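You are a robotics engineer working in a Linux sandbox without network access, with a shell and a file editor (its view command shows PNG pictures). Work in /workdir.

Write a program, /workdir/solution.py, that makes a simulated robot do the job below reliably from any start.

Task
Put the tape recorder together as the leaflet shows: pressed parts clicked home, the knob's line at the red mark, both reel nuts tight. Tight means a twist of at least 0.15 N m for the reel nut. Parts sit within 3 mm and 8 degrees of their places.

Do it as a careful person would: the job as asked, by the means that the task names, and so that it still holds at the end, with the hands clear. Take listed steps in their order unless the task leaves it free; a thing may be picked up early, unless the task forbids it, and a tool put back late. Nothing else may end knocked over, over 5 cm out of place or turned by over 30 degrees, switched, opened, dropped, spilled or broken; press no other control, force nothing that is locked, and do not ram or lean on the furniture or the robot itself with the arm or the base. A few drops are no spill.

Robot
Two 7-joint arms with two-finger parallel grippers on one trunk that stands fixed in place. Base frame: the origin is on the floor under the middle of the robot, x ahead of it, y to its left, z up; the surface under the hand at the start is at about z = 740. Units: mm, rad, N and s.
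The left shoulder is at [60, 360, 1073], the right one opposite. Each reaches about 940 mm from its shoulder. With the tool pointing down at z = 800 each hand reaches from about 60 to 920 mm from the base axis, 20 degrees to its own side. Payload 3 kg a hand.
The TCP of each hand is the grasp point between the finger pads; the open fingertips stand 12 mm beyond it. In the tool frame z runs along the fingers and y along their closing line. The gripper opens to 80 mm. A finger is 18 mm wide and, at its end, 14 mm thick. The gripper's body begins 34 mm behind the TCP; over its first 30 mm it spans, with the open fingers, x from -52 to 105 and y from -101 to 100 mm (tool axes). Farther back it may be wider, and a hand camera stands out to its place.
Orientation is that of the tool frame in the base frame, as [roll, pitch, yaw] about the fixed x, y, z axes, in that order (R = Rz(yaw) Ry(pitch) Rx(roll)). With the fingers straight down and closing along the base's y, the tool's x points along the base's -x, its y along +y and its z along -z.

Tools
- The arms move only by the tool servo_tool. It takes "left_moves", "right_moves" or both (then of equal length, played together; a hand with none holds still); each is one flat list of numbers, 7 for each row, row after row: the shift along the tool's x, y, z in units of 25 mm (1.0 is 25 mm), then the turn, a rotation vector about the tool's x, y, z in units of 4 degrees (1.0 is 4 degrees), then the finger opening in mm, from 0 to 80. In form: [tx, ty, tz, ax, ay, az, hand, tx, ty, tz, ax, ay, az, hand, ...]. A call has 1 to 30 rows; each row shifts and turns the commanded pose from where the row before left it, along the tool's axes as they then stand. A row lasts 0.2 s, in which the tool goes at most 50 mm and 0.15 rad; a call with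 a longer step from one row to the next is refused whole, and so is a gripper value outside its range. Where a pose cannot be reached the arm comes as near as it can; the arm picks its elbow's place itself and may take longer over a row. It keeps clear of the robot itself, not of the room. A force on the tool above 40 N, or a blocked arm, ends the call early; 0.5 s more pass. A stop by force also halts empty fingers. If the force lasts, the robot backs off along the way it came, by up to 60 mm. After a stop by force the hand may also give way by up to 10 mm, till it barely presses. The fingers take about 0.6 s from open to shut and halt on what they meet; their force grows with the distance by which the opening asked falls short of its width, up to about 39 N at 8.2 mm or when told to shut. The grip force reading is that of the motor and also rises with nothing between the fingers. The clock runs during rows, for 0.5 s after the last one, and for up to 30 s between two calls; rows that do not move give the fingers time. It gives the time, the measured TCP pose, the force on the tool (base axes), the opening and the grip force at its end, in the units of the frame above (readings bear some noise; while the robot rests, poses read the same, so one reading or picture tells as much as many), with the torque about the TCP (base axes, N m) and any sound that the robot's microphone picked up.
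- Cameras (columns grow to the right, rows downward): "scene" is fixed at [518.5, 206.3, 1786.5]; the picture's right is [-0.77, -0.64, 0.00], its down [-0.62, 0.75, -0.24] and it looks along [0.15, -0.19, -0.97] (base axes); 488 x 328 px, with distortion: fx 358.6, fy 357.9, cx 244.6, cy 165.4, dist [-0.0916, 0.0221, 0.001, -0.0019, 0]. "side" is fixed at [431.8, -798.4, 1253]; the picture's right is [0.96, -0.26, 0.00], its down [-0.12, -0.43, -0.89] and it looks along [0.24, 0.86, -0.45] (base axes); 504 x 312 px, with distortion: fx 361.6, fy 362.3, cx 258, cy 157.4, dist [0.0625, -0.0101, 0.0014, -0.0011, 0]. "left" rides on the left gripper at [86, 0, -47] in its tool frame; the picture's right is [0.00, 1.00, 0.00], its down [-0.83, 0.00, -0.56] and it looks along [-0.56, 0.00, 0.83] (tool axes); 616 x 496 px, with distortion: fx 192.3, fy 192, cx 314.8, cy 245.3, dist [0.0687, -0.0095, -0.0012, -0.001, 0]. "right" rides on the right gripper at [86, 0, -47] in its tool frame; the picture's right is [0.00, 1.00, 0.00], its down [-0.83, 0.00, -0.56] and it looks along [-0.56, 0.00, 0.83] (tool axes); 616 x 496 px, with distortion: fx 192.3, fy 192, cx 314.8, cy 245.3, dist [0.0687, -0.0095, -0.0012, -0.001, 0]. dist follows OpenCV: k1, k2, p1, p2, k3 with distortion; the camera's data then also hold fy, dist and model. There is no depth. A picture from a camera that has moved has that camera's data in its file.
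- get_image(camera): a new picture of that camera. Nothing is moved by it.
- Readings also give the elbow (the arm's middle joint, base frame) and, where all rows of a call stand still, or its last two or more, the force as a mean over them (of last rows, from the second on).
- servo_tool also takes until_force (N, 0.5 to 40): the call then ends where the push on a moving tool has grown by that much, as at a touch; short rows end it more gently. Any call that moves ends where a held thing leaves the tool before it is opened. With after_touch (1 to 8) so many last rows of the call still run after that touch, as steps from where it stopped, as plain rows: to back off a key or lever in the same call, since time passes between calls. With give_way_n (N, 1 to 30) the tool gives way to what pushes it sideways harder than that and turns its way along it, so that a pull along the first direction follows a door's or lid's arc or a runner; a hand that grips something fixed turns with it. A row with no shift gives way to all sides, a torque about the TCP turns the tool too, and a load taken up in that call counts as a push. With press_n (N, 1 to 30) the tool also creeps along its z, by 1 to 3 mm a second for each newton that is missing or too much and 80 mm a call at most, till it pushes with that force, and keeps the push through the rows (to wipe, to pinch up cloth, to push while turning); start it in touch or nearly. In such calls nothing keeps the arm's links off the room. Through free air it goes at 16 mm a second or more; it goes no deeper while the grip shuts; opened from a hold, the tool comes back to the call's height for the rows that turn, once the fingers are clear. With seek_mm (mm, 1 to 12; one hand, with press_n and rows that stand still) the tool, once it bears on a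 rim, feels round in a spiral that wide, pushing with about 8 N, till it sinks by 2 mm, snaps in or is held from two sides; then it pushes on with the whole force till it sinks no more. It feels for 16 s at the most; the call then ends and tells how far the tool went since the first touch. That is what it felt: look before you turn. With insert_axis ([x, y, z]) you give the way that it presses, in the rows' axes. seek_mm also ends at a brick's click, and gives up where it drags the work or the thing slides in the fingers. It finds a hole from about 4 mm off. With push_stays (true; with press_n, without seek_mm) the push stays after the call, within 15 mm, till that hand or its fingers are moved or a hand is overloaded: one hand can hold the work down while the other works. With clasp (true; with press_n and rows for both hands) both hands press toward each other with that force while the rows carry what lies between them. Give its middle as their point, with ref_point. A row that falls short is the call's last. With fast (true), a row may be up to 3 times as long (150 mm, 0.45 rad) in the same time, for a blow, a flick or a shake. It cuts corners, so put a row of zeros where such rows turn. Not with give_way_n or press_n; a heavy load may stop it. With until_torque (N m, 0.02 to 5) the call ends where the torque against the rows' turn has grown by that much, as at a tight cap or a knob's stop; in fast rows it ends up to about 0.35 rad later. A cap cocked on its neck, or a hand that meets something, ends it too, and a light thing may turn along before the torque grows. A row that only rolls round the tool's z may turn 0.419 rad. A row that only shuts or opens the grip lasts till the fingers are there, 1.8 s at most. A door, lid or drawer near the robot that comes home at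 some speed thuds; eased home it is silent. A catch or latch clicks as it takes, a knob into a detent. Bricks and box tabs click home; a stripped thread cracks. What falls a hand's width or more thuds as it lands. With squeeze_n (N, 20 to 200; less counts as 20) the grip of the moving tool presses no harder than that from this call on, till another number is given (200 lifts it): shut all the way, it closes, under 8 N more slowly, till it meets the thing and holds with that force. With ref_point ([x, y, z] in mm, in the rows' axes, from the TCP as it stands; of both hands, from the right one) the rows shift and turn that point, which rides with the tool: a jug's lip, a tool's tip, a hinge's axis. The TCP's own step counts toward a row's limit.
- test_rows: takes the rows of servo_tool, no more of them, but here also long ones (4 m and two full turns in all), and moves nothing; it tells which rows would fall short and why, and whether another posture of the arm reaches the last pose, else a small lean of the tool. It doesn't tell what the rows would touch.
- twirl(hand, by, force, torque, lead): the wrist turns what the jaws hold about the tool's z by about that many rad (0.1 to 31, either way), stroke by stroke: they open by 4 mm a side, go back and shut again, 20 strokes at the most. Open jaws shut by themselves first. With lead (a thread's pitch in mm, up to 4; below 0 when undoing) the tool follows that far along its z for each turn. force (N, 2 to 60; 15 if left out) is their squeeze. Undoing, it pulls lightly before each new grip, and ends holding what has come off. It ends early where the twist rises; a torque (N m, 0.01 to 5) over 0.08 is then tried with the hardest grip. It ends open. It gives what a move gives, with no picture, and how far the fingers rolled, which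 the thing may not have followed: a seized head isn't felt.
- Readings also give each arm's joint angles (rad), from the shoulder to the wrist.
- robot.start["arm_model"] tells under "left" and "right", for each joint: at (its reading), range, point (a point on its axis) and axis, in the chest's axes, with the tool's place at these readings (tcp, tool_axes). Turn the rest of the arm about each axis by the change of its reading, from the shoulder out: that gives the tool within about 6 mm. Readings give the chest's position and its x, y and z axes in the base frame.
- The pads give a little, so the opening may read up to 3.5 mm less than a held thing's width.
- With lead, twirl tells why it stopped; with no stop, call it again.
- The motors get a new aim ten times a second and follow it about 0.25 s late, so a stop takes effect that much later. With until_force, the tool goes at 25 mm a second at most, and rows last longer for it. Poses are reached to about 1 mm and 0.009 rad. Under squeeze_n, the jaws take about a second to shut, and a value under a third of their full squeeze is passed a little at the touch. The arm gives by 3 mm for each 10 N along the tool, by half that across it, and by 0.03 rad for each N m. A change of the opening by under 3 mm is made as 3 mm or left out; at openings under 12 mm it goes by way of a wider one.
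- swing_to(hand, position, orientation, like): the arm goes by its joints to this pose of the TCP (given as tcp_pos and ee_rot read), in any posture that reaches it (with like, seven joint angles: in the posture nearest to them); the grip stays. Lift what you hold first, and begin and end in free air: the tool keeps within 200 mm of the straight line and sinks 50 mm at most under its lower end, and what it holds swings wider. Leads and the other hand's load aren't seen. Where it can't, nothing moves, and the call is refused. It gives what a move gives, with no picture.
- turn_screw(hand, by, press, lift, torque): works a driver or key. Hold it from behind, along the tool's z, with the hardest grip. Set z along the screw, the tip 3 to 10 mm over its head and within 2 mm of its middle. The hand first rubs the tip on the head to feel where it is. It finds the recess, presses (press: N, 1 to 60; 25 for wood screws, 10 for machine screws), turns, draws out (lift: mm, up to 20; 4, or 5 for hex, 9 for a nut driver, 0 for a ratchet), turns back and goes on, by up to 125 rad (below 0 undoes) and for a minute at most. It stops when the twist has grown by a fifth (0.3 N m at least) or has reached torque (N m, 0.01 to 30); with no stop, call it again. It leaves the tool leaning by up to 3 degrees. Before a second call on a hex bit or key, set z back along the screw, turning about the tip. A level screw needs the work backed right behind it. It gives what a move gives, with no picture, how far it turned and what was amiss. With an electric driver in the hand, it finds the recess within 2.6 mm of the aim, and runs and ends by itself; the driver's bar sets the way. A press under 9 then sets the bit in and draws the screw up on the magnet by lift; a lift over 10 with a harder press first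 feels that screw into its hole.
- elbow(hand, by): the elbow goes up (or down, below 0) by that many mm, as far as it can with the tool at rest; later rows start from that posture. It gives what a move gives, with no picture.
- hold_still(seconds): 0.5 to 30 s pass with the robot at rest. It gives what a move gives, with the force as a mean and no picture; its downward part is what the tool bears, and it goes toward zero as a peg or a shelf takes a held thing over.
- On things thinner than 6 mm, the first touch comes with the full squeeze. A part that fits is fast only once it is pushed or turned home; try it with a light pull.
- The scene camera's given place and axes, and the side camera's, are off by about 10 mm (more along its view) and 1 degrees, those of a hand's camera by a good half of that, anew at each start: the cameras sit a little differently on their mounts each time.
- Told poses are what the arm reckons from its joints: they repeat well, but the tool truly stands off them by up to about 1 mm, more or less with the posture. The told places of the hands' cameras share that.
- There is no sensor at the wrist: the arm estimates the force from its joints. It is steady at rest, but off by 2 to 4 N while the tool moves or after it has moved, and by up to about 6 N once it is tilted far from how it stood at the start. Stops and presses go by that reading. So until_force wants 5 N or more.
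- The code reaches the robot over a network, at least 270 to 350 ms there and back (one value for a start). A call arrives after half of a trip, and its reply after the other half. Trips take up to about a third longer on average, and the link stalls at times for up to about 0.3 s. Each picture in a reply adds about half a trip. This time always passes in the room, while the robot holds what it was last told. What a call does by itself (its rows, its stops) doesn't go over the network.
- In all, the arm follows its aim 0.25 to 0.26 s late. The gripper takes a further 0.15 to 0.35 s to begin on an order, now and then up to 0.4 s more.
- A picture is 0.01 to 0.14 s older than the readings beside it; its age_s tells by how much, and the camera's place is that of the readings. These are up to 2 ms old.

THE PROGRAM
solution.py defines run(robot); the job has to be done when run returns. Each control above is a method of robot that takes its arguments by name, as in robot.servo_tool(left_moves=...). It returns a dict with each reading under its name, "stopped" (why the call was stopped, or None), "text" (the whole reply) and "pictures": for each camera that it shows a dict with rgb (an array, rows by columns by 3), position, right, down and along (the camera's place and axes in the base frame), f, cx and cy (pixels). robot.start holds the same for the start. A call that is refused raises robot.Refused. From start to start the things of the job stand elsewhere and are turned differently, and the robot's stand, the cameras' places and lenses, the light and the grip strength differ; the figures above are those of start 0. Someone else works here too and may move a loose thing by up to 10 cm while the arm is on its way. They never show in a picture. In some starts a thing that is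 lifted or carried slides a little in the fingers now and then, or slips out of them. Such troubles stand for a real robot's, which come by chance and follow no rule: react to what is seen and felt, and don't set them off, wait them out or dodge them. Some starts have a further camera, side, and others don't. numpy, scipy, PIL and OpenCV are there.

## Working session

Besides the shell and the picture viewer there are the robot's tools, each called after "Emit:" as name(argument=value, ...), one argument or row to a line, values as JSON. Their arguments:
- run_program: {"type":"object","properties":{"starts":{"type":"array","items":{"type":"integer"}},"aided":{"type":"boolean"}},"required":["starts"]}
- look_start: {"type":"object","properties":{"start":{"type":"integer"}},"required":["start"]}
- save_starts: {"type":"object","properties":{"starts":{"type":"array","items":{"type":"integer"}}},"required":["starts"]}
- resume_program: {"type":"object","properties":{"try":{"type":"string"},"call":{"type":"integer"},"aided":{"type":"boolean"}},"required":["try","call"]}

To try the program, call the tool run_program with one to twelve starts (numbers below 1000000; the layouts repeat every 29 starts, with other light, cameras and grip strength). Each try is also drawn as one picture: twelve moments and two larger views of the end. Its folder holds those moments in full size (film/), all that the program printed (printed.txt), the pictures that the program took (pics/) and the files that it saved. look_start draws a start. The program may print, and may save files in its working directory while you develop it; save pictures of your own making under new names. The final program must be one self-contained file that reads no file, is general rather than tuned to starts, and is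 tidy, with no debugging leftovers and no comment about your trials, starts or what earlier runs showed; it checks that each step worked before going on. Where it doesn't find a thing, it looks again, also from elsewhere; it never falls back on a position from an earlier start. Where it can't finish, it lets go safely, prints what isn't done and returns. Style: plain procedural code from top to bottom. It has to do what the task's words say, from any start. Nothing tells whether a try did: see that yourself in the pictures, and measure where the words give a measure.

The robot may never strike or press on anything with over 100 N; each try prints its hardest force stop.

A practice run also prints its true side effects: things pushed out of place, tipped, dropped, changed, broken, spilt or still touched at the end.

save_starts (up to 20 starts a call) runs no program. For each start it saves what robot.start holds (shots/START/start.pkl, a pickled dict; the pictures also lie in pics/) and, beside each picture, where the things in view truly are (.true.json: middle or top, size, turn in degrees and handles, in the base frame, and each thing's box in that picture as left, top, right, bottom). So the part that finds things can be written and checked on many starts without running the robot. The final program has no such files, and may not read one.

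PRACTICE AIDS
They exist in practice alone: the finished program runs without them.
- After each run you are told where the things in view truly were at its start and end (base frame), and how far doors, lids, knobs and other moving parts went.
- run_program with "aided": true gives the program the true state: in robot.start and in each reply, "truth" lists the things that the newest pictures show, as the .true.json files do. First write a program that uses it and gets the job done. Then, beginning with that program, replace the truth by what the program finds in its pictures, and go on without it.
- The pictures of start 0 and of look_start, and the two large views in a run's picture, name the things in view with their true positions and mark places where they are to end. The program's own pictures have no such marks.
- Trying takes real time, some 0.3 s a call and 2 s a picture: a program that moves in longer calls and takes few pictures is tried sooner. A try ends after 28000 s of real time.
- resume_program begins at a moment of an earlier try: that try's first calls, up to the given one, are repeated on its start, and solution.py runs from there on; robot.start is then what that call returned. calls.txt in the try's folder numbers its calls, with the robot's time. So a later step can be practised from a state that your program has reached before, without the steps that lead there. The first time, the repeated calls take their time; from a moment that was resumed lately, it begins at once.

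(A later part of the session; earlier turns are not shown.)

```bash
cd /workdir && cat src/c_parts.py src/d_move.py
```

```text
# ---------------------------------------------------------------- the parts

# Hues as (log red/green, log green/blue) under white light.
HUES = (('wood', 0.18, 0.30), ('plain', 0.04, 0.02), ('brass', 0.26, 0.85), ('orange', 0.60, 0.75), ('orange', 0.60, 0.40),
        ('red', 1.05, 0.08), ('red', 0.55, 0.02), ('green', -0.46, 0.33), ('blue', -0.50, -0.56),
        ('other', -0.8, -0.1), ('other', 0.4, -0.7), ('other', 0.2, 1.45))

# Mixes of red, green and blue that fall off at a part's outline and that shadows on the table hardly change.
CONTRAST = dict(green=(-1, 1.2, 0), orange=(1, -0.7, -0.7), black=(-0.6, -0.3, 0), brass=(0.3, 0.4, -1.2),
                plain=(-0.6, 0, 0.6), red=(0.85, -1, 0), blue=(-0.7, 0, 1))

KINDS = {  # number, hue, length, width, height
    'full reel': (1, 'red', 126, 126, 11.5),
    'empty reel': (1, 'blue', 126, 126, 11.5),
    'reel platter': (2, 'black', 54, 54, 10),
    'head cover': (1, 'orange', 55, 29, 24),
    'head block': (1, 'green', 47, 12, 19),  # its top; the heads stand out 10 mm in front of that
    'pinch roller': (1, 'black', 28, 28, 14),
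    'speed knob': (1, 'black', 22, 22, 16),
    'reel nut': (2, 'plain', 26, 26, 16),
    'guide roller': (2, 'brass', 18, 18, 14),
    'roller cap': (3, 'plain', 14, 14, 11.5),
}
GLOSSY = ('head block', 'reel nut')  # their sides mirror the table, so only the top is looked for
NUT_FACE = 22.4
BLOCK_BASE = 21
HOLLOW = ('head block', 'head cover', 'speed knob', 'reel nut', 'roller cap')  # the others are alike above and below
BOXES = ('head block', 'head cover')
REELS = ('full reel', 'empty reel')
PERIOD = {'head block': 360, 'speed knob': 360, 'head cover': 180, 'full reel': 120, 'empty reel': 120}  # the others look alike all round


def hue_mask(view, hue):
    if 'hues' not in view:
        log = np.log(cv2.GaussianBlur(view['rgb'], (0, 0), 0.6) / S['white'][view['camera']])
        a, b = log[..., 0] - log[..., 1], log[..., 1] - log[..., 2]
        view['hues'] = np.argmin([(a - ha) ** 2 + (b - hb) ** 2 for _, ha, hb in HUES], 0).astype(np.uint8)
        view['dark'] = -log[..., 1]
    return view['dark'] if hue == 'dark' else np.float32([name == hue for name, _, _ in HUES])[view['hues']]


def behind_deck(view, points):
    place = camera_pose(view)[0]
    hidden = np.zeros(points.shape[:-1], bool)
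    for z in (DECK_Z - 40, DECK_Z - 20, DECK_Z - 1):
        share = (z - points[..., 2:]) / (place[2] - points[..., 2:])
        through = points[..., :2] + share * (place[:2] - points[..., :2])
        hidden |= (share[..., 0] > 0) & (np.abs(to_deck(S['deck'], through)) < CASE).all(-1)
    return hidden


def survey_maps(views, cells, heights, hues):
    """Per cell and hue, how surely an upright piece of that hue spans the given heights there; nearer views count more."""
    maps = {name: np.zeros(cells.shape[:-1], np.float32) for name in (*hues, 'weight')}
    for view in views:
        points = [at_height(cells, z) for z in heights]
        pixels = [project(view, p) for p in points]
        weight = in_sight(view, points[0]) * in_sight(view, points[-1]) * ~behind_deck(view, points[0])
        weight = weight * (250 / np.linalg.norm(points[0] - view['told'], axis=-1)) ** 4
        for hue in hues:
            maps[hue] += weight * np.min([sample(hue_mask(view, hue), p) for p in pixels], 0)
        maps['weight'] += weight
    return {name: m if name == 'weight' else m / (maps['weight'] + 1e-6) for name, m in maps.items()}


def mean_over(image, mask):
    return cv2.filter2D(image, -1, (mask / mask.sum()).astype(np.float32))


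def match_kind(kind, views, cells, floor):
    """Score (0 to 1) and heading of an upright part of this kind at each cell."""
    _, hue, length, width, height = KINDS[kind]
    step = cells[1, 0, 0] - cells[0, 0, 0]
    length = NUT_FACE if kind == 'reel nut' else length
    heights = [floor + height] if kind in ('roller cap', *GLOSSY, *REELS) else [floor + 1, floor + height]
    maps = survey_maps(views, cells, heights, {hue, 'dark', 'wood', 'plain', 'brass'})
    span = step * np.ceil((length * 0.6 + 10) / step)
    local = grid((-span, -span), (span, span), step)
    radius, sector = np.linalg.norm(local, axis=-1), bearing(local.T).T // 45 % 8
    best, headings = np.zeros(cells.shape[:2], np.float32), np.zeros(cells.shape[:2])
    for angle in np.arange(0, 180, 7.5) if kind in BOXES else [0]:
        out = np.max(np.abs(turned(local, -angle)) - [length / 2, width / 2], -1) if kind in BOXES else radius - length / 2
        inside, border = out < -1.5, (out > 1.5) & (out < 7)
        if kind in REELS:
            inside &= (radius > 55) | (radius < 20)
        if kind == 'pinch roller':
            inside &= radius > 7.5
        darker = mean_over(maps['dark'], inside) - np.sort([mean_over(maps['dark'], border & (sector == k)) for k in range(8)], 0)[5]
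        if hue == 'black':
            hub = np.minimum(3 * mean_over(maps['brass'], radius < 6.5), 1)
            score = np.clip(darker / 0.7, 0, 1) * np.minimum(0.3 + 2 * mean_over(maps['plain'], inside), 1)
            score *= 0.4 + 0.6 * (hub if kind == 'pinch roller' else 1 - hub)
        elif hue == 'plain' and floor > TABLE_Z:  # on the grey plate only the round edge shows
            edges = [mean_over(maps['dark'], (sector == k) & (out < -0.5) & (out > -4))
                     - mean_over(maps['dark'], (sector == k) & (out > 0.5) & (out < 4)) for k in range(8)]
            score = 0.75 * np.tanh(np.sort(np.abs(edges), 0)[1] / 0.1) * mean_over(maps[hue], inside)
            score *= deck_gap(S['deck'], cells) < -length / 2 - 8
        else:
            score = mean_over(maps[hue], inside) * (1 - mean_over(maps[hue], border)) ** 2
            score *= darker < 0.3 if hue == 'plain' else 1.2 if kind in BOXES else 1
        if kind == 'head block':
            score *= np.minimum(0.4 + 4 * mean_over(maps['plain'], border & (np.abs(turned(local, -angle)[..., 0]) < 20)), 1)
        score *= (0.5 + 0.5 * mean_over(maps['wood'], border)) * (maps['weight'] > 0.01)
        headings[score > best] = angle
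        best = np.maximum(best, score)
    return best, headings


def leaned(points, kind, lean):
    """Points of an upright part after it has tipped about its own x axis; at +90 its top points to -y."""
    _, _, _, width, height = KINDS[kind]
    width = BLOCK_BASE if kind == 'head block' else width
    turn = Rotation.from_euler('x', lean, degrees=True)
    return turn.apply(points - np.array([0, 0, height / 2])) + [0, 0, (width if lean % 180 else height) / 2]


def hull_points(kind, lean):
    """Corner points of a part that stands at the origin; an upright block's heads are on its -y side."""
    _, _, length, width, height = KINDS[kind]
    if kind in BOXES:
        rim = grid((-1, -1), (1, 1), 2).reshape(-1, 2) * [length / 2, (BLOCK_BASE if kind == 'head block' and lean else width) / 2]
    else:
        rim = heading(np.arange(0, 360, 10)).T * length / 2
    if kind == 'reel nut' and not lean:
        return np.concatenate([at_height(rim * NUT_FACE / length, height), at_height(rim * 0.95, height - 3.4)])
    points = leaned(np.concatenate([at_height(rim, z) for z in (0, height)]), kind, lean)
    return points[points[:, 2] > 10] if kind in GLOSSY and (kind in BOXES or lean == 180) else points


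def placed(points, pose, floor):
    return at_height(pose[:2] + turned(points[:, :2], pose[2]), floor + points[:, 2])


def pixels_per_mm(view, point):
    place, axes = camera_pose(view)
    return view['K'][0, 0] / max((point - place) @ axes[2], 50)


def outline_edges(view, points, pose, floor, hue, reach):
    """Along a part's outline in a view: its own points, the nearest edges' pixels, their normals per mm and their strengths."""
    pixels = project(view, placed(points, pose, floor))
    if in_sight(view, placed(points, pose, floor)).mean() < 0.3 or pixels.min() < -200:
        return None
    corners = cv2.convexHull(pixels.astype(np.float32), returnPoints=False)[:, 0]
    corners = np.r_[corners, corners[0]]
    run = np.r_[0, np.cumsum(np.linalg.norm(np.diff(pixels[corners], axis=0), axis=1))]
    along = np.linspace(0, run[-1], 72, endpoint=False)
    own = np.stack([np.interp(along, run, points[corners, i]) for i in range(3)], 1)
    world = placed(own, pose, floor)
    here = project(view, world)
    normal = (np.roll(here, -1, 0) - np.roll(here, 1, 0))[:, ::-1] * [1, -1]
    normal /= np.linalg.norm(normal, axis=1)[:, None] * np.sign(((here - here.mean(0)) * normal).sum())
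    zoom = np.clip(0.8 * pixels_per_mm(view, world.mean(0)), 1, 2)
    steps = np.arange(-reach - 2, reach + 2.1, 0.25)
    rgb = sample(view['rgb'], here[:, None] + zoom * steps[:, None] * normal[:, None]) / S['white'][view['camera']]
    if hue is None:
        change = np.log(rgb[:, :-8] / rgb[:, 8:])
        fall = 0.6 * np.hypot(change[..., 1], 2 * (change[..., 2] - change[..., 0]))
    else:
        profile = rgb @ CONTRAST[hue] / (rgb[..., 1] if hue == 'plain' else np.percentile(rgb[:, -1, 1], 70))
        fall = profile[:, :-8] - profile[:, 8:]
    peak = (fall * np.exp(-(steps[4:-4] / (1.5 * reach)) ** 2))[:, 4:-4].argmax(1) + 4
    before, top, after = (fall[np.arange(len(peak)), peak + k] for k in (-3, 0, 3))
    offset = steps[peak + 4] + np.clip(0.375 * (before - after) / np.minimum(before - 2 * top + after, -1e-6), -1, 1)
    strength = np.clip(top / 0.06 - 0.3, 0, 1) * (top > before) * (top > after)
    seen = in_sight(view, world) & ~behind_deck(view, world + [0, 0, 2])
    edges = own, here + zoom * offset[:, None] * normal, normal / zoom, strength
    return [e[seen] for e in edges] if seen.sum() > 20 else None


def fit_outline(kind, views, pose, floor, reaches=(5, 3, 2), lean=0, face=None):
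    """Moves a pose till the part's outline lies on the edges in the views; also gives the share of the outline that does."""
    points, hue = (hull_points(kind, lean), KINDS[kind][1]) if face is None else (face, None)
    views = sorted(views, key=lambda v: np.linalg.norm(v['told'] - [*pose[:2], floor]))
    for reach in reaches:
        edges = [(v, *e) for v in views if (e := outline_edges(v, points, pose, floor, hue, reach))][:4]
        if not edges:
            return pose.copy(), 0.0
        views, strength = [e[0] for e in edges], np.concatenate([e[4] for e in edges])

        def misses(x):
            # x[3] is the width by which blur seems to swell or shrink the outline
            return np.concatenate([((project(v, placed(own, x, floor)) - at) * normal).sum(1) + x[3] for v, own, at, normal, _ in edges])

        start = np.r_[pose, 0]
        stiffness = [0.05, 0.05, 0.02 if kind in BOXES or lean % 180 else 10, 1.5]
        x = least_squares(lambda x: np.r_[misses(x) * strength, (x - start) * stiffness], start, loss='cauchy', f_scale=reach / 4).x
        pose = x[:3]
    return pose, float(np.mean(strength * (np.abs(misses(x * [1, 1, 1, 0.5])) < 1.2)))


def spoke_heading(kind, views, centre, floor):
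    cells = centre + np.arange(40, 50)[:, None, None] * heading(np.arange(360)).T
    maps = survey_maps(views, cells, [floor + 1, floor + KINDS[kind][4]], {KINDS[kind][1]})
    values, seen = maps[KINDS[kind][1]].mean(0), (maps['weight'] > 0.01).all(0)
    folded = (values * seen).reshape(3, 120).sum(0) / np.maximum(seen.reshape(3, 120).sum(0), 1)
    return np.degrees(np.angle(folded @ np.exp(3j * np.radians(np.arange(120))))) / 3


def line_heading(views, centre, floor):
    """The heading of the pale line on the knob's top: the bar that matches it best, wherever it may start."""
    z = floor + KINDS['speed knob'][4]
    views = [v for v in views if in_sight(v, at_height(centre, z))]
    view = min(views, key=lambda v: np.linalg.norm(v['told'] - at_height(centre, z)))

    def contrast(angles, shifts):
        bar = grid((2, -2.2), (8.5, 2.2), 0.55)[:, [0, 4, 8]]
        spots = np.array([[centre + turned(bar + [0, shift], angle) for shift in shifts] for angle in angles])
        shade = sample(hue_mask(view, 'dark'), project(view, at_height(spots, z)))
        return (np.exp(-shade) @ [-0.5, 1, -0.5]).mean(-1)

    rough = np.arange(0, 360, 5)[contrast(np.arange(0, 360, 5), [0]).argmax()]
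    angles, shifts = rough + np.arange(-20, 20.1, 0.5), np.arange(-1.5, 1.6, 0.1)
    scores = contrast(angles, shifts)
    return angles[(scores / scores.max() - (shifts / 10) ** 2).max(1).argmax()]


def read_heading(kind, views, pose, floor):
    """The heading of a reel's spoke, of the knob's line, or of the block's length with its heads on the right."""
    if kind in REELS:
        return spoke_heading(kind, views, pose[:2], floor)
    if kind == 'speed knob':
        return line_heading(views, pose[:2], floor)
    if kind == 'head block':
        spots = pose[:2] + turned(grid((-20, -10), (20, 10), 2)[:, [0, -1]], pose[2])
        maps = survey_maps(views, spots, [floor + KINDS[kind][4] - 3], {'plain', 'dark'})
        chrome = maps['plain'].mean(0) + 3 * maps['dark'].std(0)
        return pose[2] + (180 if chrome[1] > chrome[0] else 0)
    return pose[2]


def likely_places(kind, views, low, high, others, floor, number):
    """Where a part of this kind shows best within a rectangle and clear of the others, as (score, rough pose)."""
    _, _, length, width, _ = KINDS[kind]
    cells = grid(np.asarray(low) - length / 2 - 8, np.asarray(high) + length / 2 + 8, 2.0)
    score, headings = match_kind(kind, views, cells, floor)
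    score *= ((cells >= low) & (cells <= high)).all(-1) & ((deck_gap(S['deck'], cells) < 0) == (floor > TABLE_Z))
    for other in others:
        if other['floor'] + KINDS[other['kind']][4] > floor + 1:
            score[np.linalg.norm(cells - other['pose'][:2], axis=-1) < (width + KINDS[other['kind']][3]) / 2 - 4] = 0
    places = []
    while len(places) < number and score.max() > 0.1:
        at = np.unravel_index(score.argmax(), score.shape)
        places.append((float(score[at]), np.r_[cells[at], headings[at]]))
        score[np.linalg.norm(cells - cells[at], axis=-1) < max(width, 0.6 * length) * 0.9] = 0
    return places


def fit_upright(kind, views, pose, floor):
    pose, support = fit_outline(kind, views, np.r_[pose[:2], read_heading(kind, views, pose, floor)], floor)
    return np.r_[pose[:2], read_heading(kind, views, pose, floor)], support


def find_kind(kind, views, low, high, others, number=1):
    """The likeliest upright parts of a kind on the table, best first, as (score, pose)."""
    found = []
    for score, rough in likely_places(kind, views, low, high, others, TABLE_Z, number + 2):
        pose, support = fit_upright(kind, views, rough, TABLE_Z)
        found.append((np.sqrt(score * support), pose))
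    return sorted(found, key=lambda f: -f[0])[:number]


def underside_shows(kind, views, pose, floor, lean):
    """Whether the views show the dark hollow or holes of a part's underside where this stance would have them."""
    ring = heading(np.arange(0, 360, 20)).T
    if kind == 'head cover':
        rim = grid((-20, -13.5), (20, 13.5), 4.5)[:, [0, -1]].reshape(-1, 2)
        hole = rim * 0.7
    elif kind == 'head block':
        hole, rim = (np.concatenate([r * ring + [x, 0] for x in (-16, 16)]) for r in (1.2, 5))
    else:
        hole, rim = (share * KINDS[kind][2] * ring for share in (0.11, 0.36))
    shades = [[sample(hue_mask(view, 'dark'), project(view, placed(leaned(at_height(xy, 0), kind, lean), pose, floor)))
               for xy in (hole, rim)] for view in views]
    depths = [np.percentile(inner - outer, 70) for inner, outer in shades]
    note('underside', kind, lean, np.round(depths, 2))
    return np.mean(depths) > 0.17


def read_ribs(views, centre, floor):
    """How clearly (0 to 1) the views show the ribs of a nut that lies on its side, and the heading across them."""
    cells, moment = at_height(grid(centre - 4, centre + 4, 0.5), floor + 24.5), 0
    for view in views:
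        along_x, along_y = np.gradient(sample(hue_mask(view, 'dark'), project(view, cells)), 0.5)
        moment += np.mean((along_x + 1j * along_y) ** 2) / len(views)
    return min(np.sqrt(abs(moment)) / 0.15, 1), np.degrees(np.angle(moment)) / 2


def patch_pose(hue, views, near, floor):
    """The middle and the heading of the largest patch of a hue round a place, or that place if there is none."""
    cells = grid(near[:2] - 60, near[:2] + 60, 1.5)
    patch = ndimage.binary_closing(survey_maps(views, cells, [floor + 19], {hue})[hue] > 0.7, iterations=3)
    labels = ndimage.label(ndimage.binary_opening(patch, iterations=2))[0]
    if not labels.any():
        return near
    middle, size, angle = cv2.minAreaRect(cells[labels == np.bincount(labels[labels > 0]).argmax()].astype(np.float32))
    return np.r_[middle, angle + (90 if size[1] > size[0] else 0)]


def read_stances(kind, views, rough, floor):
    """The ways in which a part that may have fallen could stand, as (support, pose, lean); 90 stands for either side."""
    _, hue, length, _, height = KINDS[kind]
    score, rough = (likely_places(kind, views, rough[:2] - 12, rough[:2] + 12, [], floor, 1) + [(0, rough)])[0]
    if kind in BOXES:
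        rough = patch_pose(hue, views, rough, floor)
    if hue == 'plain':
        faces = [at_height(heading(np.arange(0, 360, 10)).T * width / 2, height) for width in (min(NUT_FACE, length), length)]
        upright, inverted = (fit_outline(kind, views, rough, floor, (6, 4, 2), face=face) for face in faces)
    else:
        shifts = grid((-8, -8), (8, 8), 8).reshape(-1, 2) if length > 3 * height else [(0, 0)]  # shadows mislead the rough place
        upright = max((fit_upright(kind, views, rough + [*shift, 0], floor) for shift in shifts), key=lambda fit: fit[1])
        inverted = fit_outline(kind, views, rough, floor, lean=180)
    stances = [(upright[1], upright[0], 0)]
    if kind in HOLLOW:
        hollow = inverted[1] > 0.6 and underside_shows(kind, views, inverted[0], floor, 180)
        stances.append((inverted[1] + (0.2 if hollow else -0.2), inverted[0], 180))
    if kind == 'reel nut':
        ribs, angle = read_ribs(views, rough[:2], floor)
        stances.append((ribs * score, np.r_[fit_outline(kind, views, np.r_[rough[:2], angle], floor, lean=90)[0][:2], angle], 90))
    elif length < 3 * height:
        fits = [fit_outline(kind, views, np.r_[rough[:2], angle], floor, (7, 4, 2), 90)
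                for angle in ([rough[2]] if kind in BOXES else range(0, 180, 30))]
        stances += [(support, pose, 90) for pose, support in fits]
    note('stances', kind, [(round(s, 2), l) for s, _, l in stances])
    return stances


# ---------------------------------------------------------------- the arms
# A hand's attitude is a yaw (0: camera towards the robot) and a pitch about the closing line (above 0: camera lower).

SHOULDER = {hand: np.array([60.0, 360.0 * SIDE[hand], 1073.0]) for hand in HANDS}
TRAVEL_Z = 885.0
INNER_REACH = 485.0  # nearer to the shoulder the upper arm stands upright, and the arm may pass into its mirrored posture


def tool_axes(yaw, pitch):
    return Rotation.from_euler('ZY', [yaw, -pitch], degrees=True).as_matrix() * [-1, 1, -1]


def middle_yaw(hand, xy):
    """The yaw at which the wrist is in the middle of its range."""
    return bearing(np.asarray(xy)[:2] - SHOULDER[hand][:2]) - 45 * SIDE[hand]


def spare_reach(hand, place, axes):
    along = axes[:, 2]
    wrist = place - 207 * along - SHOULDER[hand]
    return 712 - np.hypot(np.linalg.norm(np.cross(wrist, along)) - 88, wrist @ along)


def tcp(hand):
    return tool_pose(hand, S['now'])[0]


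def grip_width(hand):
    return S['now'][hand + '_grip_width']


def correct_aim(hand, share):
    """Rows add to the commanded pose, which can't be read: the pose reckoned for it is drawn towards the measured one."""
    aim, (place, axes) = S['aim'][hand], tool_pose(hand, S['now'])
    turn = Rotation.from_matrix(aim['axes'].T @ axes).as_rotvec()
    if np.linalg.norm(place - aim['place']) > 1.5 or np.linalg.norm(turn) > 0.015:
        share = 1.0
    aim['place'] = aim['place'] + share * (place - aim['place'])
    aim['axes'] = aim['axes'] @ Rotation.from_rotvec(share * turn).as_matrix()
    if share == 1:
        aim['yaw'] = wrap(bearing(axes[:, 1]) - 90, middle_yaw(hand, place))
        aim['pitch'] = np.degrees(np.arcsin(-axes[2, 0]))


def begin(robot):
    S.update(robot=robot, now=robot.start, aim={}, mount={}, white={}, decks={}, parts=[], held=None)
    for hand in HANDS:
        place, axes = tool_pose(hand, robot.start)
        S['aim'][hand] = dict(place=place, axes=axes, grip=80.0)
        S['mount'][hand] = np.zeros(6)
        correct_aim(hand, 1)


def rows_to(hand, place, yaw=None, pitch=None, grip=None, step=45.0, count=1):
    """Rows from the hand's aim to a new one."""
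    old = S['aim'][hand]
    new = dict(place=np.array(place, float), yaw=old['yaw'] if yaw is None else yaw,
               pitch=old['pitch'] if pitch is None else pitch, grip=old['grip'] if grip is None else float(grip))
    turn = np.hypot(new['yaw'] - old['yaw'], new['pitch'] - old['pitch'])
    turn += np.degrees(Rotation.from_matrix(old['axes'].T @ tool_axes(old['yaw'], old['pitch'])).magnitude())
    count = max(count, int(np.ceil(max(np.linalg.norm(new['place'] - old['place']) / step, turn / 7.5))))
    slant = Rotation.from_matrix(tool_axes(old['yaw'], old['pitch']).T @ old['axes']).as_rotvec()
    rows, last, last_axes = [], old['place'], old['axes']
    for share in np.arange(1, count + 1) / count:
        place, yaw, pitch = (old[key] + share * (new[key] - old[key]) for key in ('place', 'yaw', 'pitch'))
        axes = tool_axes(yaw, pitch) @ Rotation.from_rotvec((1 - share) * slant).as_matrix()
        rows.append([*((place - last) @ last_axes / 25), *(Rotation.from_matrix(last_axes.T @ axes).as_rotvec(degrees=True) / 4), new['grip']])
        last, last_axes = place, axes
    S['aim'][hand] = dict(new, axes=last_axes)
    return rows


def still_rows(hand, count=1):
    return [[0] * 6 + [S['aim'][hand]['grip']]] * count


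def play(rows, **options):
    """Plays each hand's rows; tells whether all of them were gone through."""
    count = max(len(r) for r in rows.values())
    rows = {hand: r + still_rows(hand, count - len(r)) for hand, r in rows.items()}
    for first in range(0, count, 30):
        moves = {hand + '_moves': [float(v) for row in r[first:first + 30] for v in row] for hand, r in rows.items()}
        S['now'] = S['robot'].servo_tool(**moves, **options)
        trace(rows, options)
        if S['now']['stopped'] or 'out of reach' in S['now']['text']:
            if 'left the tool' in S['now']['text']:  # the fingers get time to shut, so that their opening shows it
                S['now'] = S['robot'].servo_tool(**{hand + '_moves': still_rows(hand)[0] * 4 for hand in rows})
            for hand in rows if 'until_force' in options else HANDS:
                correct_aim(hand, 1)
            return False
    return True


def go(hand, place, yaw=None, pitch=None, grip=None, step=45.0, **options):
    return play({hand: rows_to(hand, place, yaw, pitch, grip, step)}, **options)


def within_reach(hand, place, yaw, pitch, spare):
    place = np.array(place, float)
    while np.linalg.norm(place[:2] - SHOULDER[hand][:2]) < INNER_REACH + 0.6 * max(place[2] - TRAVEL_Z, 0):
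        place[:2] -= 0.005 * (SHOULDER[hand][:2] - place[:2])
    while spare_reach(hand, place, tool_axes(yaw, pitch)) < spare:
        place[:2] += 0.005 * (SHOULDER[hand][:2] - place[:2])
    return place


def way_across(hand, place, yaw, pitch, height):
    """The poses from the hand's aim to a new one at some height: straight on, or bent where the arm's reach demands it."""
    aim = S['aim'][hand]
    ends = np.array([[*aim['place'][:2], max(aim['place'][2], height), aim['yaw'], aim['pitch']], [*place[:2], max(place[2], height), yaw, pitch]])
    line = [(pose[:3], *pose[3:]) for pose in np.linspace(*ends, 17)[1:]]
    bent = [(within_reach(hand, *pose, 2), *pose[1:]) for pose in line[:-1]]
    return line[-1:] if all(np.array_equal(a[0], b[0]) for a, b in zip(line, bent)) else bent + line[-1:]


def travel_rows(hand, place, yaw, pitch, grip=None, height=TRAVEL_Z, step=45.0):
    """Up to the given height, across, and down to the place."""
    start, rows = S['aim'][hand]['place'], []
    if start[2] < height - 1:
        rows += rows_to(hand, at_height(start[:2], height), step=step * 0.6) + still_rows(hand)
    for pose in way_across(hand, place, yaw, pitch, height):
        rows += rows_to(hand, *pose, grip, step)
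    if place[2] < height - 1:
        rows += still_rows(hand) + rows_to(hand, place, step=step * 0.5)
    return rows + still_rows(hand)


def travel(hand, place, yaw, pitch=0, grip=None, height=TRAVEL_Z, step=45.0):
    """Moves one hand through free air, after the other one has made room; tells whether it arrived."""
    other = HANDS[hand == 'left']
    if np.linalg.norm(S['aim'][other]['place'] - rest_place(other)) > 30:
        rest(other)
    if is_mirrored(hand) and not S['held']:
        rest(hand)
    arrived = play({hand: travel_rows(hand, place, yaw, pitch, grip, height, step)})
    correct_aim(hand, 0.3)
    return arrived


def travel_both(goals, grip=None):
    """Moves both hands at once, after one that reaches over to the other's side has come back."""
    middle = np.mean([goal[0][1] for goal in goals.values()])
    for hand in HANDS:
        if SIDE[hand] * (S['aim'][hand]['place'][1] - middle) < 50 or is_mirrored(hand):
            rest(hand)
    arrived = play({hand: travel_rows(hand, *goal, grip) for hand, goal in goals.items()})
    for hand in HANDS:
        correct_aim(hand, 0.3)
    return arrived


def rest_place(hand):
    return np.array([610.0, 520.0 * SIDE[hand], 950.0])


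def is_mirrored(hand):
    """In its mirrored posture an arm reckons its place differently, and its elbow gets in the other one's way."""
    return abs(S['now'][hand + '_joint angles'][2]) > 1.8


def unmirror(hand):
    joints = S['now'][hand + '_joint angles']
    try:
        S['now'] = S['robot'].swing_to(hand=hand, position=S['now'][hand + '_tcp_pos'], orientation=S['now'][hand + '_ee_rot'],
                                       like=[wrap(joints[0] + joints[2], 0, 2 * np.pi), 0.25, 0, joints[3], 0, 0.8, joints[6]])
    except S['robot'].Refused as trouble:
        print(f'The {hand} arm keeps its posture:', trouble)
    correct_aim(hand, 1)
    note('unmirror', hand, joints, S['now'][hand + '_joint angles'], S['now']['text'][-200:])


def rest(hand):
    for height in (TRAVEL_Z + 15, TRAVEL_Z + 70):
        if play({hand: travel_rows(hand, rest_place(hand), 0, 0, height=height)}):
            correct_aim(hand, 0.3)
            if is_mirrored(hand):
                unmirror(hand)
            return
    raise RuntimeError(f'the {hand} arm could not be drawn back')


def settle(hand, xy):
    """Takes out most of what friction in the joints leaves between the tool and its place."""
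    for _ in range(2):
        miss = xy - tcp(hand)[:2]
        if np.linalg.norm(miss) > 0.4:
            go(hand, S['aim'][hand]['place'] + at_height(0.8 * miss, 0))


def set_grip(hand, opening):
    S['aim'][hand]['grip'] = float(opening)
    play({hand: still_rows(hand)})
    return grip_width(hand)


def lower(hand, z, force=8, step=4.0):
    """Goes straight down; tells whether it got there without a touch."""
    xy = S['aim'][hand]['place'][:2]
    free = go(hand, at_height(xy, z), step=step, until_force=force)
    S['aim'][hand]['place'][:2] = xy
    return free


def press(hand, force, **options):
    """Pushes straight down with this force till the hand sinks no further; tells whether something clicked."""
    for _ in range(4):
        aside = np.array(S['now'][hand + '_force'][:2])  # the arm strains sideways under a push, which would jam the part
        relief = rows_to(hand, S['aim'][hand]['place'] + at_height(0.15 * aside * (np.linalg.norm(aside) > 5 and not options), 0))
        play({hand: relief + still_rows(hand, 4)}, press_n=force, **options)
        correct_aim(hand, 1)
        if options or 'snap' in S['now']['text'] or S['now'][hand + '_force'][2] > force - 2.5:
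            break
    return 'snap' in S['now']['text']


def ease_off(hand):
    """Takes back the push that the arm's give keeps up after pressing."""
    for _ in range(4):
        push = S['now'][hand + '_force'][2]
        if push < 3.5:
            break
        go(hand, S['aim'][hand]['place'] + [0, 0, 0.45 * push], step=5)
    correct_aim(hand, 1)


def look(hand):
    return make_view(hand, S['robot'].get_image(camera=hand)['pictures'][hand], S['now'])
```

```bash
cd /workdir && cat src/e_plan.py
```

```text
# ---------------------------------------------------------------- room for the hand

GRIP_RISE = 13.7  # the TCP's height over the surface that a part is taken from
REEL_GRIP = 59.0  # the radius at which a reel is taken by its rim


def map_room(views):
    """Finds the bare table, its front edge, and points of everything on it that is neither the deck nor a part."""
    step = 5.0
    cells = grid((420, S['deck'][1] - 560), (1060, S['deck'][1] + 560), step)
    levels = TABLE_Z + np.array([0, 10, 25, 40, 55, 70, 85])
    open_air = np.zeros((len(levels), *cells.shape[:2]))
    for view in views:
        ground = (hue_mask(view, 'wood') + hue_mask(view, 'plain')) * (hue_mask(view, 'dark') < 0.8)
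        for level, z in enumerate(levels):
            points = at_height(cells, z)
            open_air[level] += in_sight(view, points) * (sample(ground, project(view, points)) > 0.9)
    known = deck_gap(S['deck'], cells) < 25
    for part in S['parts']:
        known |= np.linalg.norm(cells - part['pose'][:2], axis=-1) < KINDS[part['kind']][2] / 2 + 14
    maps = survey_maps(views, cells, [TABLE_Z], {'wood', 'dark'})
    darkness = np.median(maps['dark'][:, np.abs(cells[0, :, 1] - S['deck'][1]) < 330], 1)
    S['edge'] = cells[np.argmax((darkness[:-2] - darkness[2:])[:60]) + 1, 0, 0]
    on_table = cells[..., 0] > S['edge']
    bare = (maps['wood'] > 0.6) & (maps['dark'] < 1.0) & (open_air[0] >= 2) & ndimage.binary_opening(maps['weight'] > 0.02, iterations=3)
    solid = np.cumprod(open_air == 0, 0).astype(bool) & ~known & on_table
    solid &= ndimage.uniform_filter(solid[0].astype(float), 5) > 0.13
    skin = solid & ~ndimage.binary_erosion(solid)
    S['room'] = np.concatenate([at_height(cells[mask], z + 10) for mask, z in zip(skin, levels)])
    S['spots'] = at_height(cells, ndimage.distance_transform_edt((bare | known) & on_table) * step).reshape(-1, 3)


def deck_gap(deck, xy):
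    return np.max(np.abs(to_deck(deck, xy)) - CASE, -1)


def deck_points(deck):
    uv = grid(-CASE, CASE, 5).reshape(-1, 2)
    wall = uv[np.max(np.abs(uv) - CASE, 1) > -1]
    points = [at_height(uv, DECK_Z)] + [at_height(wall, z) for z in np.arange(TABLE_Z + 12, DECK_Z, 15)]
    for places, height in ((SPINDLES, 32), (GUIDE_POSTS + (PINCH_POST,), 22), ((CAPSTAN,), 15), ((KNOB_SHAFT,), 12), (BRASS_PINS, 9)):
        points += [at_height(np.add(place, 3.5 * heading(np.arange(0, 360, 60)).T), DECK_Z + height) for place in places]
    points = np.concatenate(points)
    return at_height(from_deck(deck, points[:, :2]), points[:, 2])


def part_points(part):
    _, _, length, width, height = KINDS[part['kind']]
    front = 10 if part['kind'] == 'head block' else 0
    if part['lean'] % 180:
        top, height = grid((-length / 2, -height / 2), (length / 2, height / 2), height / 4).reshape(-1, 2), width + front
    elif part['kind'] in BOXES:
        top = grid((-length / 2, -width / 2 - front), (length / 2, width / 2), width / 6).reshape(-1, 2) * [1, heading(part['lean'])[0]]
    else:
        top = np.concatenate([r * heading(np.arange(0, 360, 230 / r)).T for r in np.arange(length / 2, 1, -6)])
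    return placed(np.concatenate([at_height(top, z) for z in {height, min(height, 14)}]), part['pose'], part['floor'])


def obstacles(near, skip=(), decks=None):
    """Points of all that stands within the hand's span of a place."""
    points = [S['room']] + [deck_points(deck) for deck in decks or [S['deck']]]
    points = np.concatenate(points + [part_points(p) for p in S['parts'] if not any(p is s for s in skip)])
    return points[np.linalg.norm(points[:, :2] - near[:2], axis=1) < 190]


def clearance(points, place, axes, opening):
    """The least distance from points to the fingers, the gripper's body, its motor and its camera."""
    x, y, z = ((points - place) @ axes).T
    y, gap = np.abs(y), opening / 2
    boxes = ((-9, 9, gap, gap + 14, 12), (-10, 10, gap, gap + 36, -13), (-21, 21, -1, 101, -34), (-52, 0, -20, 20, -42), (0, 112, -28, 28, -41))
    return min(np.max([x0 - x, x - x1, y0 - y, y - y1, z - z1], 0).min(initial=50) for x0, x1, y0, y1, z1 in boxes)


def grip_rise(pitch):
    return GRIP_RISE + 12 * (np.cos(np.radians(pitch)) - 1) + 9 * np.sin(np.radians(abs(pitch)))


def rate_pose(hand, points, place, yaw, pitch, opening):
    """The yaw within the wrist's range, the clearance and the merit of a hand pose; None if the arm can't take it."""
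    twist = wrap(yaw - middle_yaw(hand, place))
    axes = tool_axes(yaw, pitch)
    reach = spare_reach(hand, place, axes)
    if abs(twist) > 148 or reach < 0 or np.linalg.norm(place[:2] - SHOULDER[hand][:2]) < INNER_REACH:
        return None
    room = clearance(points, place, axes, opening)
    merit = min(room, 10) + 0.1 * min(room, 30) + 0.1 * min(reach, 25) - abs(twist) / 100 - abs(pitch) / 8
    merit -= max(-40 - SIDE[hand] * place[1], 0) / 40
    return middle_yaw(hand, place) + twist, room, merit


def holds(part, purpose):
    """Ways to hold a part to 'mount', 'tip', 'move' or 'free' it: the hand's yaw less the part's heading, the TCP in the part's
    frame, the width, the opening, and the angle by which the fingers will turn the part as they shut."""
    kind, lean, middle = part['kind'], part['lean'], np.zeros(2)
    _, _, length, width, height = KINDS[kind]
    if kind in REELS:
        return [(window + flip, REEL_GRIP * heading(window), 8.5, 15, 0) for centre in (60, 180, 300)
                for window in (centre - 20, centre, centre + 20) for flip in (-90, 90)]
    loose = purpose in ('move', 'free')
    skews = (0, -15, 15, -30, 30) if loose else (0,)
    if kind not in BOXES and lean % 180 == 0:
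        ways = [(turn, middle, length - 1, length + 11, 0) for turn in range(0, 360, 10)]
    else:
        ways = [(turn, middle, length, length + 12 + 0.01 * width * abs(skew), skew) for turn in (-90, 90) for skew in skews]
        if lean % 180:
            width = height
        elif kind == 'head block':
            width, middle = BLOCK_BASE, np.array([0, 0 if lean else -4.5])
        if loose or purpose == 'mount' and kind == 'head cover':
            ways += [(turn, middle, width, width + 12 + 0.01 * length * abs(skew), skew) for turn in (0, 180) for skew in skews]
    slides = (-5, 5) if purpose == 'free' else (0,)
    return [(turn, offset + slide * heading(turn), *rest) for turn, offset, *rest in ways for slide in slides]


def rate_holds(hand, part, pose, floor, points, purpose, pitch=0):
    """Each way to hold a part with this pose, as a hand pose with its rating, or None."""
    rated, tall = [], part_points(part)[:, 2].max() - part['floor']
    lift = 0 if purpose != 'free' else tall - 11 if part['kind'] in BOXES else tall / 2 - 5
    for turn, offset, width, opening, skew in holds(part, purpose):
        place = at_height(pose[:2] + turned(offset, pose[2]), floor + grip_rise(pitch) + lift)
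        rating = rate_pose(hand, points, place, pose[2] + turn + skew, pitch, opening)
        failures = sum(h == hand and abs(wrap(yaw - pose[2] - turn)) < 35 for h, yaw in part.get('failed', ()))
        rated.append(rating and dict(hand=hand, place=place, yaw=rating[0], pitch=pitch, room=rating[1], turn=turn, offset=offset,
                                     merit=rating[2] - abs(skew) / 4 - 4 * failures, width=width, opening=opening, skew=skew))
    return rated


def site_headings(part, site):
    """The headings that a part may end with at its site."""
    return S['deck'][2] + site['turn'] + np.arange(0, 360, PERIOD.get(part['kind'], 30))


def plan_mount(part, site, hands=HANDS, decks=None):
    """The best upright hold with which one hand can take a part and put it on its site, or None."""
    deck = decks[-1] if decks else S['deck']
    xy = from_deck(deck, site['uv'])
    here, there = obstacles(part['pose'], [part], decks), obstacles(xy, [part] + site.get('over', []), [deck])
    there = there[np.linalg.norm(there[:, :2] - xy, axis=1) > KINDS[part['kind']][3] / 2]
    best = None
    for hand in hands:
        takes = rate_holds(hand, part, part['pose'], part['floor'], here, 'mount')
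        if not any(take and take['room'] > 1.5 for take in takes):
            continue
        for angle in site_headings(part, site) + deck[2] - S['deck'][2]:
            for take, put in zip(takes, rate_holds(hand, part, np.r_[xy, angle], site['seat'], there, 'mount')):
                if take and put and min(take['room'], put['room']) > 1.5:
                    merit = take['merit'] + put['merit'] - abs(take['yaw'] - put['yaw']) / 100
                    if best is None or merit > best['merit']:
                        best = dict(take, merit=merit, end=xy, end_yaw=put['yaw'], end_pitch=0, end_heading=angle)
    return best


def best_take(part, hands=HANDS, decks=None):
    points = obstacles(part['pose'], [part], decks)
    takes = [t for hand in hands for t in rate_holds(hand, part, part['pose'], part['floor'], points, 'move') if t]
    return max(takes, key=lambda t: t['merit'], default=None)


def free_spots(part, decks, radius):
    """Places on the table with this much room all round, the nearest first."""
    others = [p for p in S['parts'] if p is not part and p['floor'] == TABLE_Z]
    spots = S['spots'][S['spots'][:, 2] > radius + 9]
    gap = np.min([deck_gap(deck, spots[:, :2]) - max(radius + 12, 56) for deck in decks], 0)
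    for other in others:
        gap = np.minimum(gap, np.linalg.norm(spots[:, :2] - other['pose'][:2], axis=1) - radius - KINDS[other['kind']][2] / 2 - 8)
    spots = spots[(gap > 0) & (spots[:, 0] > S['edge'] + radius + 12), :2]
    spots = spots[np.argsort(np.linalg.norm(spots - part['pose'][:2], axis=1) + 4 * np.maximum(S['edge'] + 55 - spots[:, 0], 0))]
    return spots[np.sort(np.unique(spots // 10, axis=0, return_index=True)[1])]


def plan_righting(part, decks):
    """A hold for a fallen part, and a spot where the hand sets it down pitched so far over that it tips a quarter turn on."""
    here, either_way = obstacles(part['pose'], [part]), part['lean'] == 180 or part['kind'] not in HOLLOW
    squat = part['kind'] == 'reel nut' and part['lean'] == 180  # it needs a pitch that only the table's edge gives room for
    for pitch, end_pitch in ((-45, 45), (-35, 45)) if squat else ((18, -45), (-45, 18), (-30, 18), (0, -45)):
        takes = [t for hand in HANDS for t in rate_holds(hand, part, part['pose'], part['floor'], here, 'tip', pitch)
                 if t and t['room'] > 1.5 and (either_way or t['turn'] * part['lean'] * (pitch - end_pitch) > 0)]
        if not takes:
            continue
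        take = max(takes, key=lambda t: t['merit'])
        for margin in (14, 4):
            spots = free_spots(part, decks, KINDS[part['kind']][2] / 2 + margin)
            for xy in spots[(spots[:, 0] < S['edge'] + 51) == squat]:
                points, place = obstacles(xy, [part]), at_height(xy, TABLE_Z + grip_rise(end_pitch))
                puts = [rate_pose(take['hand'], points, place, yaw, end_pitch, take['opening']) for yaw in range(0, 1 if squat else 360, 20)]
                if puts := [put for put in puts if put and put[1] > margin]:
                    return dict(take, end=xy, end_yaw=max(puts, key=lambda put: put[2])[0], end_pitch=end_pitch)
    return None


def loose_takes(part):
    """The holds that there is room for, in groups of one pitch: the plain ones first, then those high up and off the middle."""
    points = obstacles(part['pose'], [part])
    for purpose, pitches in (('move', (0, 15, -30, 24)), ('free', (0, 12, -15, 18, -30, 24, -38, -45))):
        for pitch in pitches:
            yield [t for hand in HANDS for t in rate_holds(hand, part, part['pose'], part['floor'], points, purpose, pitch) if t and t['room'] > 1.5]


def plan_shift(part, decks, spare=None):
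    """A hold and a free spot on the table from which the part can be mounted or righted, out of the way of a plan to spare."""
    spots = free_spots(part, decks, KINDS[part['kind']][2] / 2)
    for takes in loose_takes(part):
        takes = [max(own, key=lambda t: t['merit']) for hand in HANDS if (own := [t for t in takes if t['hand'] == hand])]
        takes.sort(key=lambda t: -t['merit'])
        for margin in (7, 4.5, 2.5) if takes else ():
            for xy in spots:
                if plan := plan_spot(part, xy, [t for t in takes if t['room'] > min(margin, takes[0]['room'] - 1)], decks, margin, spare):
                    return plan
    return None


def plan_spot(part, xy, takes, decks, margin, spare):
    """The plan to put a part on this spot, if it can be taken from there again and bars the way to no other part."""
    points = None
    for take in takes:
        hand, pitch, options = take['hand'], take['pitch'], []
        if np.linalg.norm(xy - SHOULDER[hand][:2]) > 850:
            continue
        points = obstacles(xy, [part], decks) if points is None else points
        for angle in np.arange(0, 360, 10) - take['turn']:
            place = at_height(xy + turned(take['offset'], angle), TABLE_Z + grip_rise(pitch))
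            rating = rate_pose(hand, points, place, angle + take['turn'], pitch, take['opening'])
            if rating and rating[1] > margin:
                options.append((rating[2] - abs(rating[0] - take['yaw']) / 100, angle, rating[0]))
        for _, angle, yaw in sorted(options, reverse=True)[:3 if part['kind'] in BOXES + REELS or part['lean'] else 1]:
            before = dict(part)
            near = [p for p in S['parts'] if p is not part and p['floor'] == TABLE_Z and np.linalg.norm(p['pose'][:2] - xy) < 110]
            rooms = [(best_take(p, decks=decks) or {}).get('room', -99) for p in near]
            part.update(pose=np.r_[xy, angle], floor=TABLE_Z)
            clear = not (spare and hinders(part, *spare))
            later = clear and (plan_righting(part, decks) if part['lean'] else plan_mount(part, part['site'], decks=decks))
            fine = later and later['room'] > margin and all(
                (best_take(p, decks=decks) or {}).get('room', -99) >= min(margin, room - 0.5) for p, room in zip(near, rooms))
            part.update(before)
            if fine:
                return dict(take, end=xy, end_yaw=yaw, end_pitch=pitch, later=later)
    return None


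def hinders(other, part, plan):
    """Whether another part stands in the way of a plan to move a part and take it again."""
    shape = part_points(other)
    end = at_height(plan['end'] + turned(plan['offset'], plan['end_yaw'] - plan['turn']), TABLE_Z + grip_rise(plan['end_pitch']))
    holds = plan, plan.get('later', plan), dict(plan, place=end, yaw=plan['end_yaw'], pitch=plan['end_pitch'])
    return (np.linalg.norm(shape[:, :2] - plan['end'], axis=1).min() < KINDS[part['kind']][2] / 2 + 12
            or any(clearance(shape, h['place'], tool_axes(h['yaw'], h['pitch']), h['opening']) < 4 for h in holds))


def plan_move(part, decks):
    """What to move next so that a part can be mounted, and how: the part itself, or else another one that is in the way."""
    parts = S['parts']
    for staying in (KINDS, REELS, ()):
        loose = [p for p in parts if p is not part and p['floor'] == TABLE_Z and p['kind'] not in staying]
        S['parts'] = [p for p in parts if not any(p is other for other in loose)]
        plan = part['lean'] and plan_righting(part, decks) or plan_shift(part, decks)
        S['parts'] = parts
        in_way = [other for other in loose if plan and hinders(other, part, plan)]
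        if plan and not in_way:
            return part, plan
        for other in in_way:
            if aside := plan_shift(other, decks, (part, plan)):
                return other, aside
    raise RuntimeError(f"there is no room to take or to put down the {part['kind']}")


def carry_height(part, hold, place, yaw, pitch):
    """The height at which the hand and the part it holds pass over all that stands along the way to a place."""
    corners = [tcp(hold['hand'])] + [pose[0] for pose in way_across(hold['hand'], place, yaw, pitch, TABLE_Z + 40)]
    way = np.concatenate([np.linspace(a, b, 2 + int(np.linalg.norm(b - a) / 10)) for a, b in zip(corners, corners[1:])])
    points = np.concatenate([obstacles(spot, [part]) for spot in [*way[::12], place]])
    aside = cKDTree(way[:, :2]).query(points[:, :2])[0]
    span = np.linalg.norm(hold['offset']) + max(KINDS[part['kind']][2] / 2, hold['width'] / 2 + 36) + 10
    tilted = hold['pitch'] or pitch
    return max(points[aside < span, 2].max(initial=TABLE_Z + 16) + (34 if tilted else 28),
               points[aside < 130, 2].max(initial=TABLE_Z) + (25 if tilted else -20))
```

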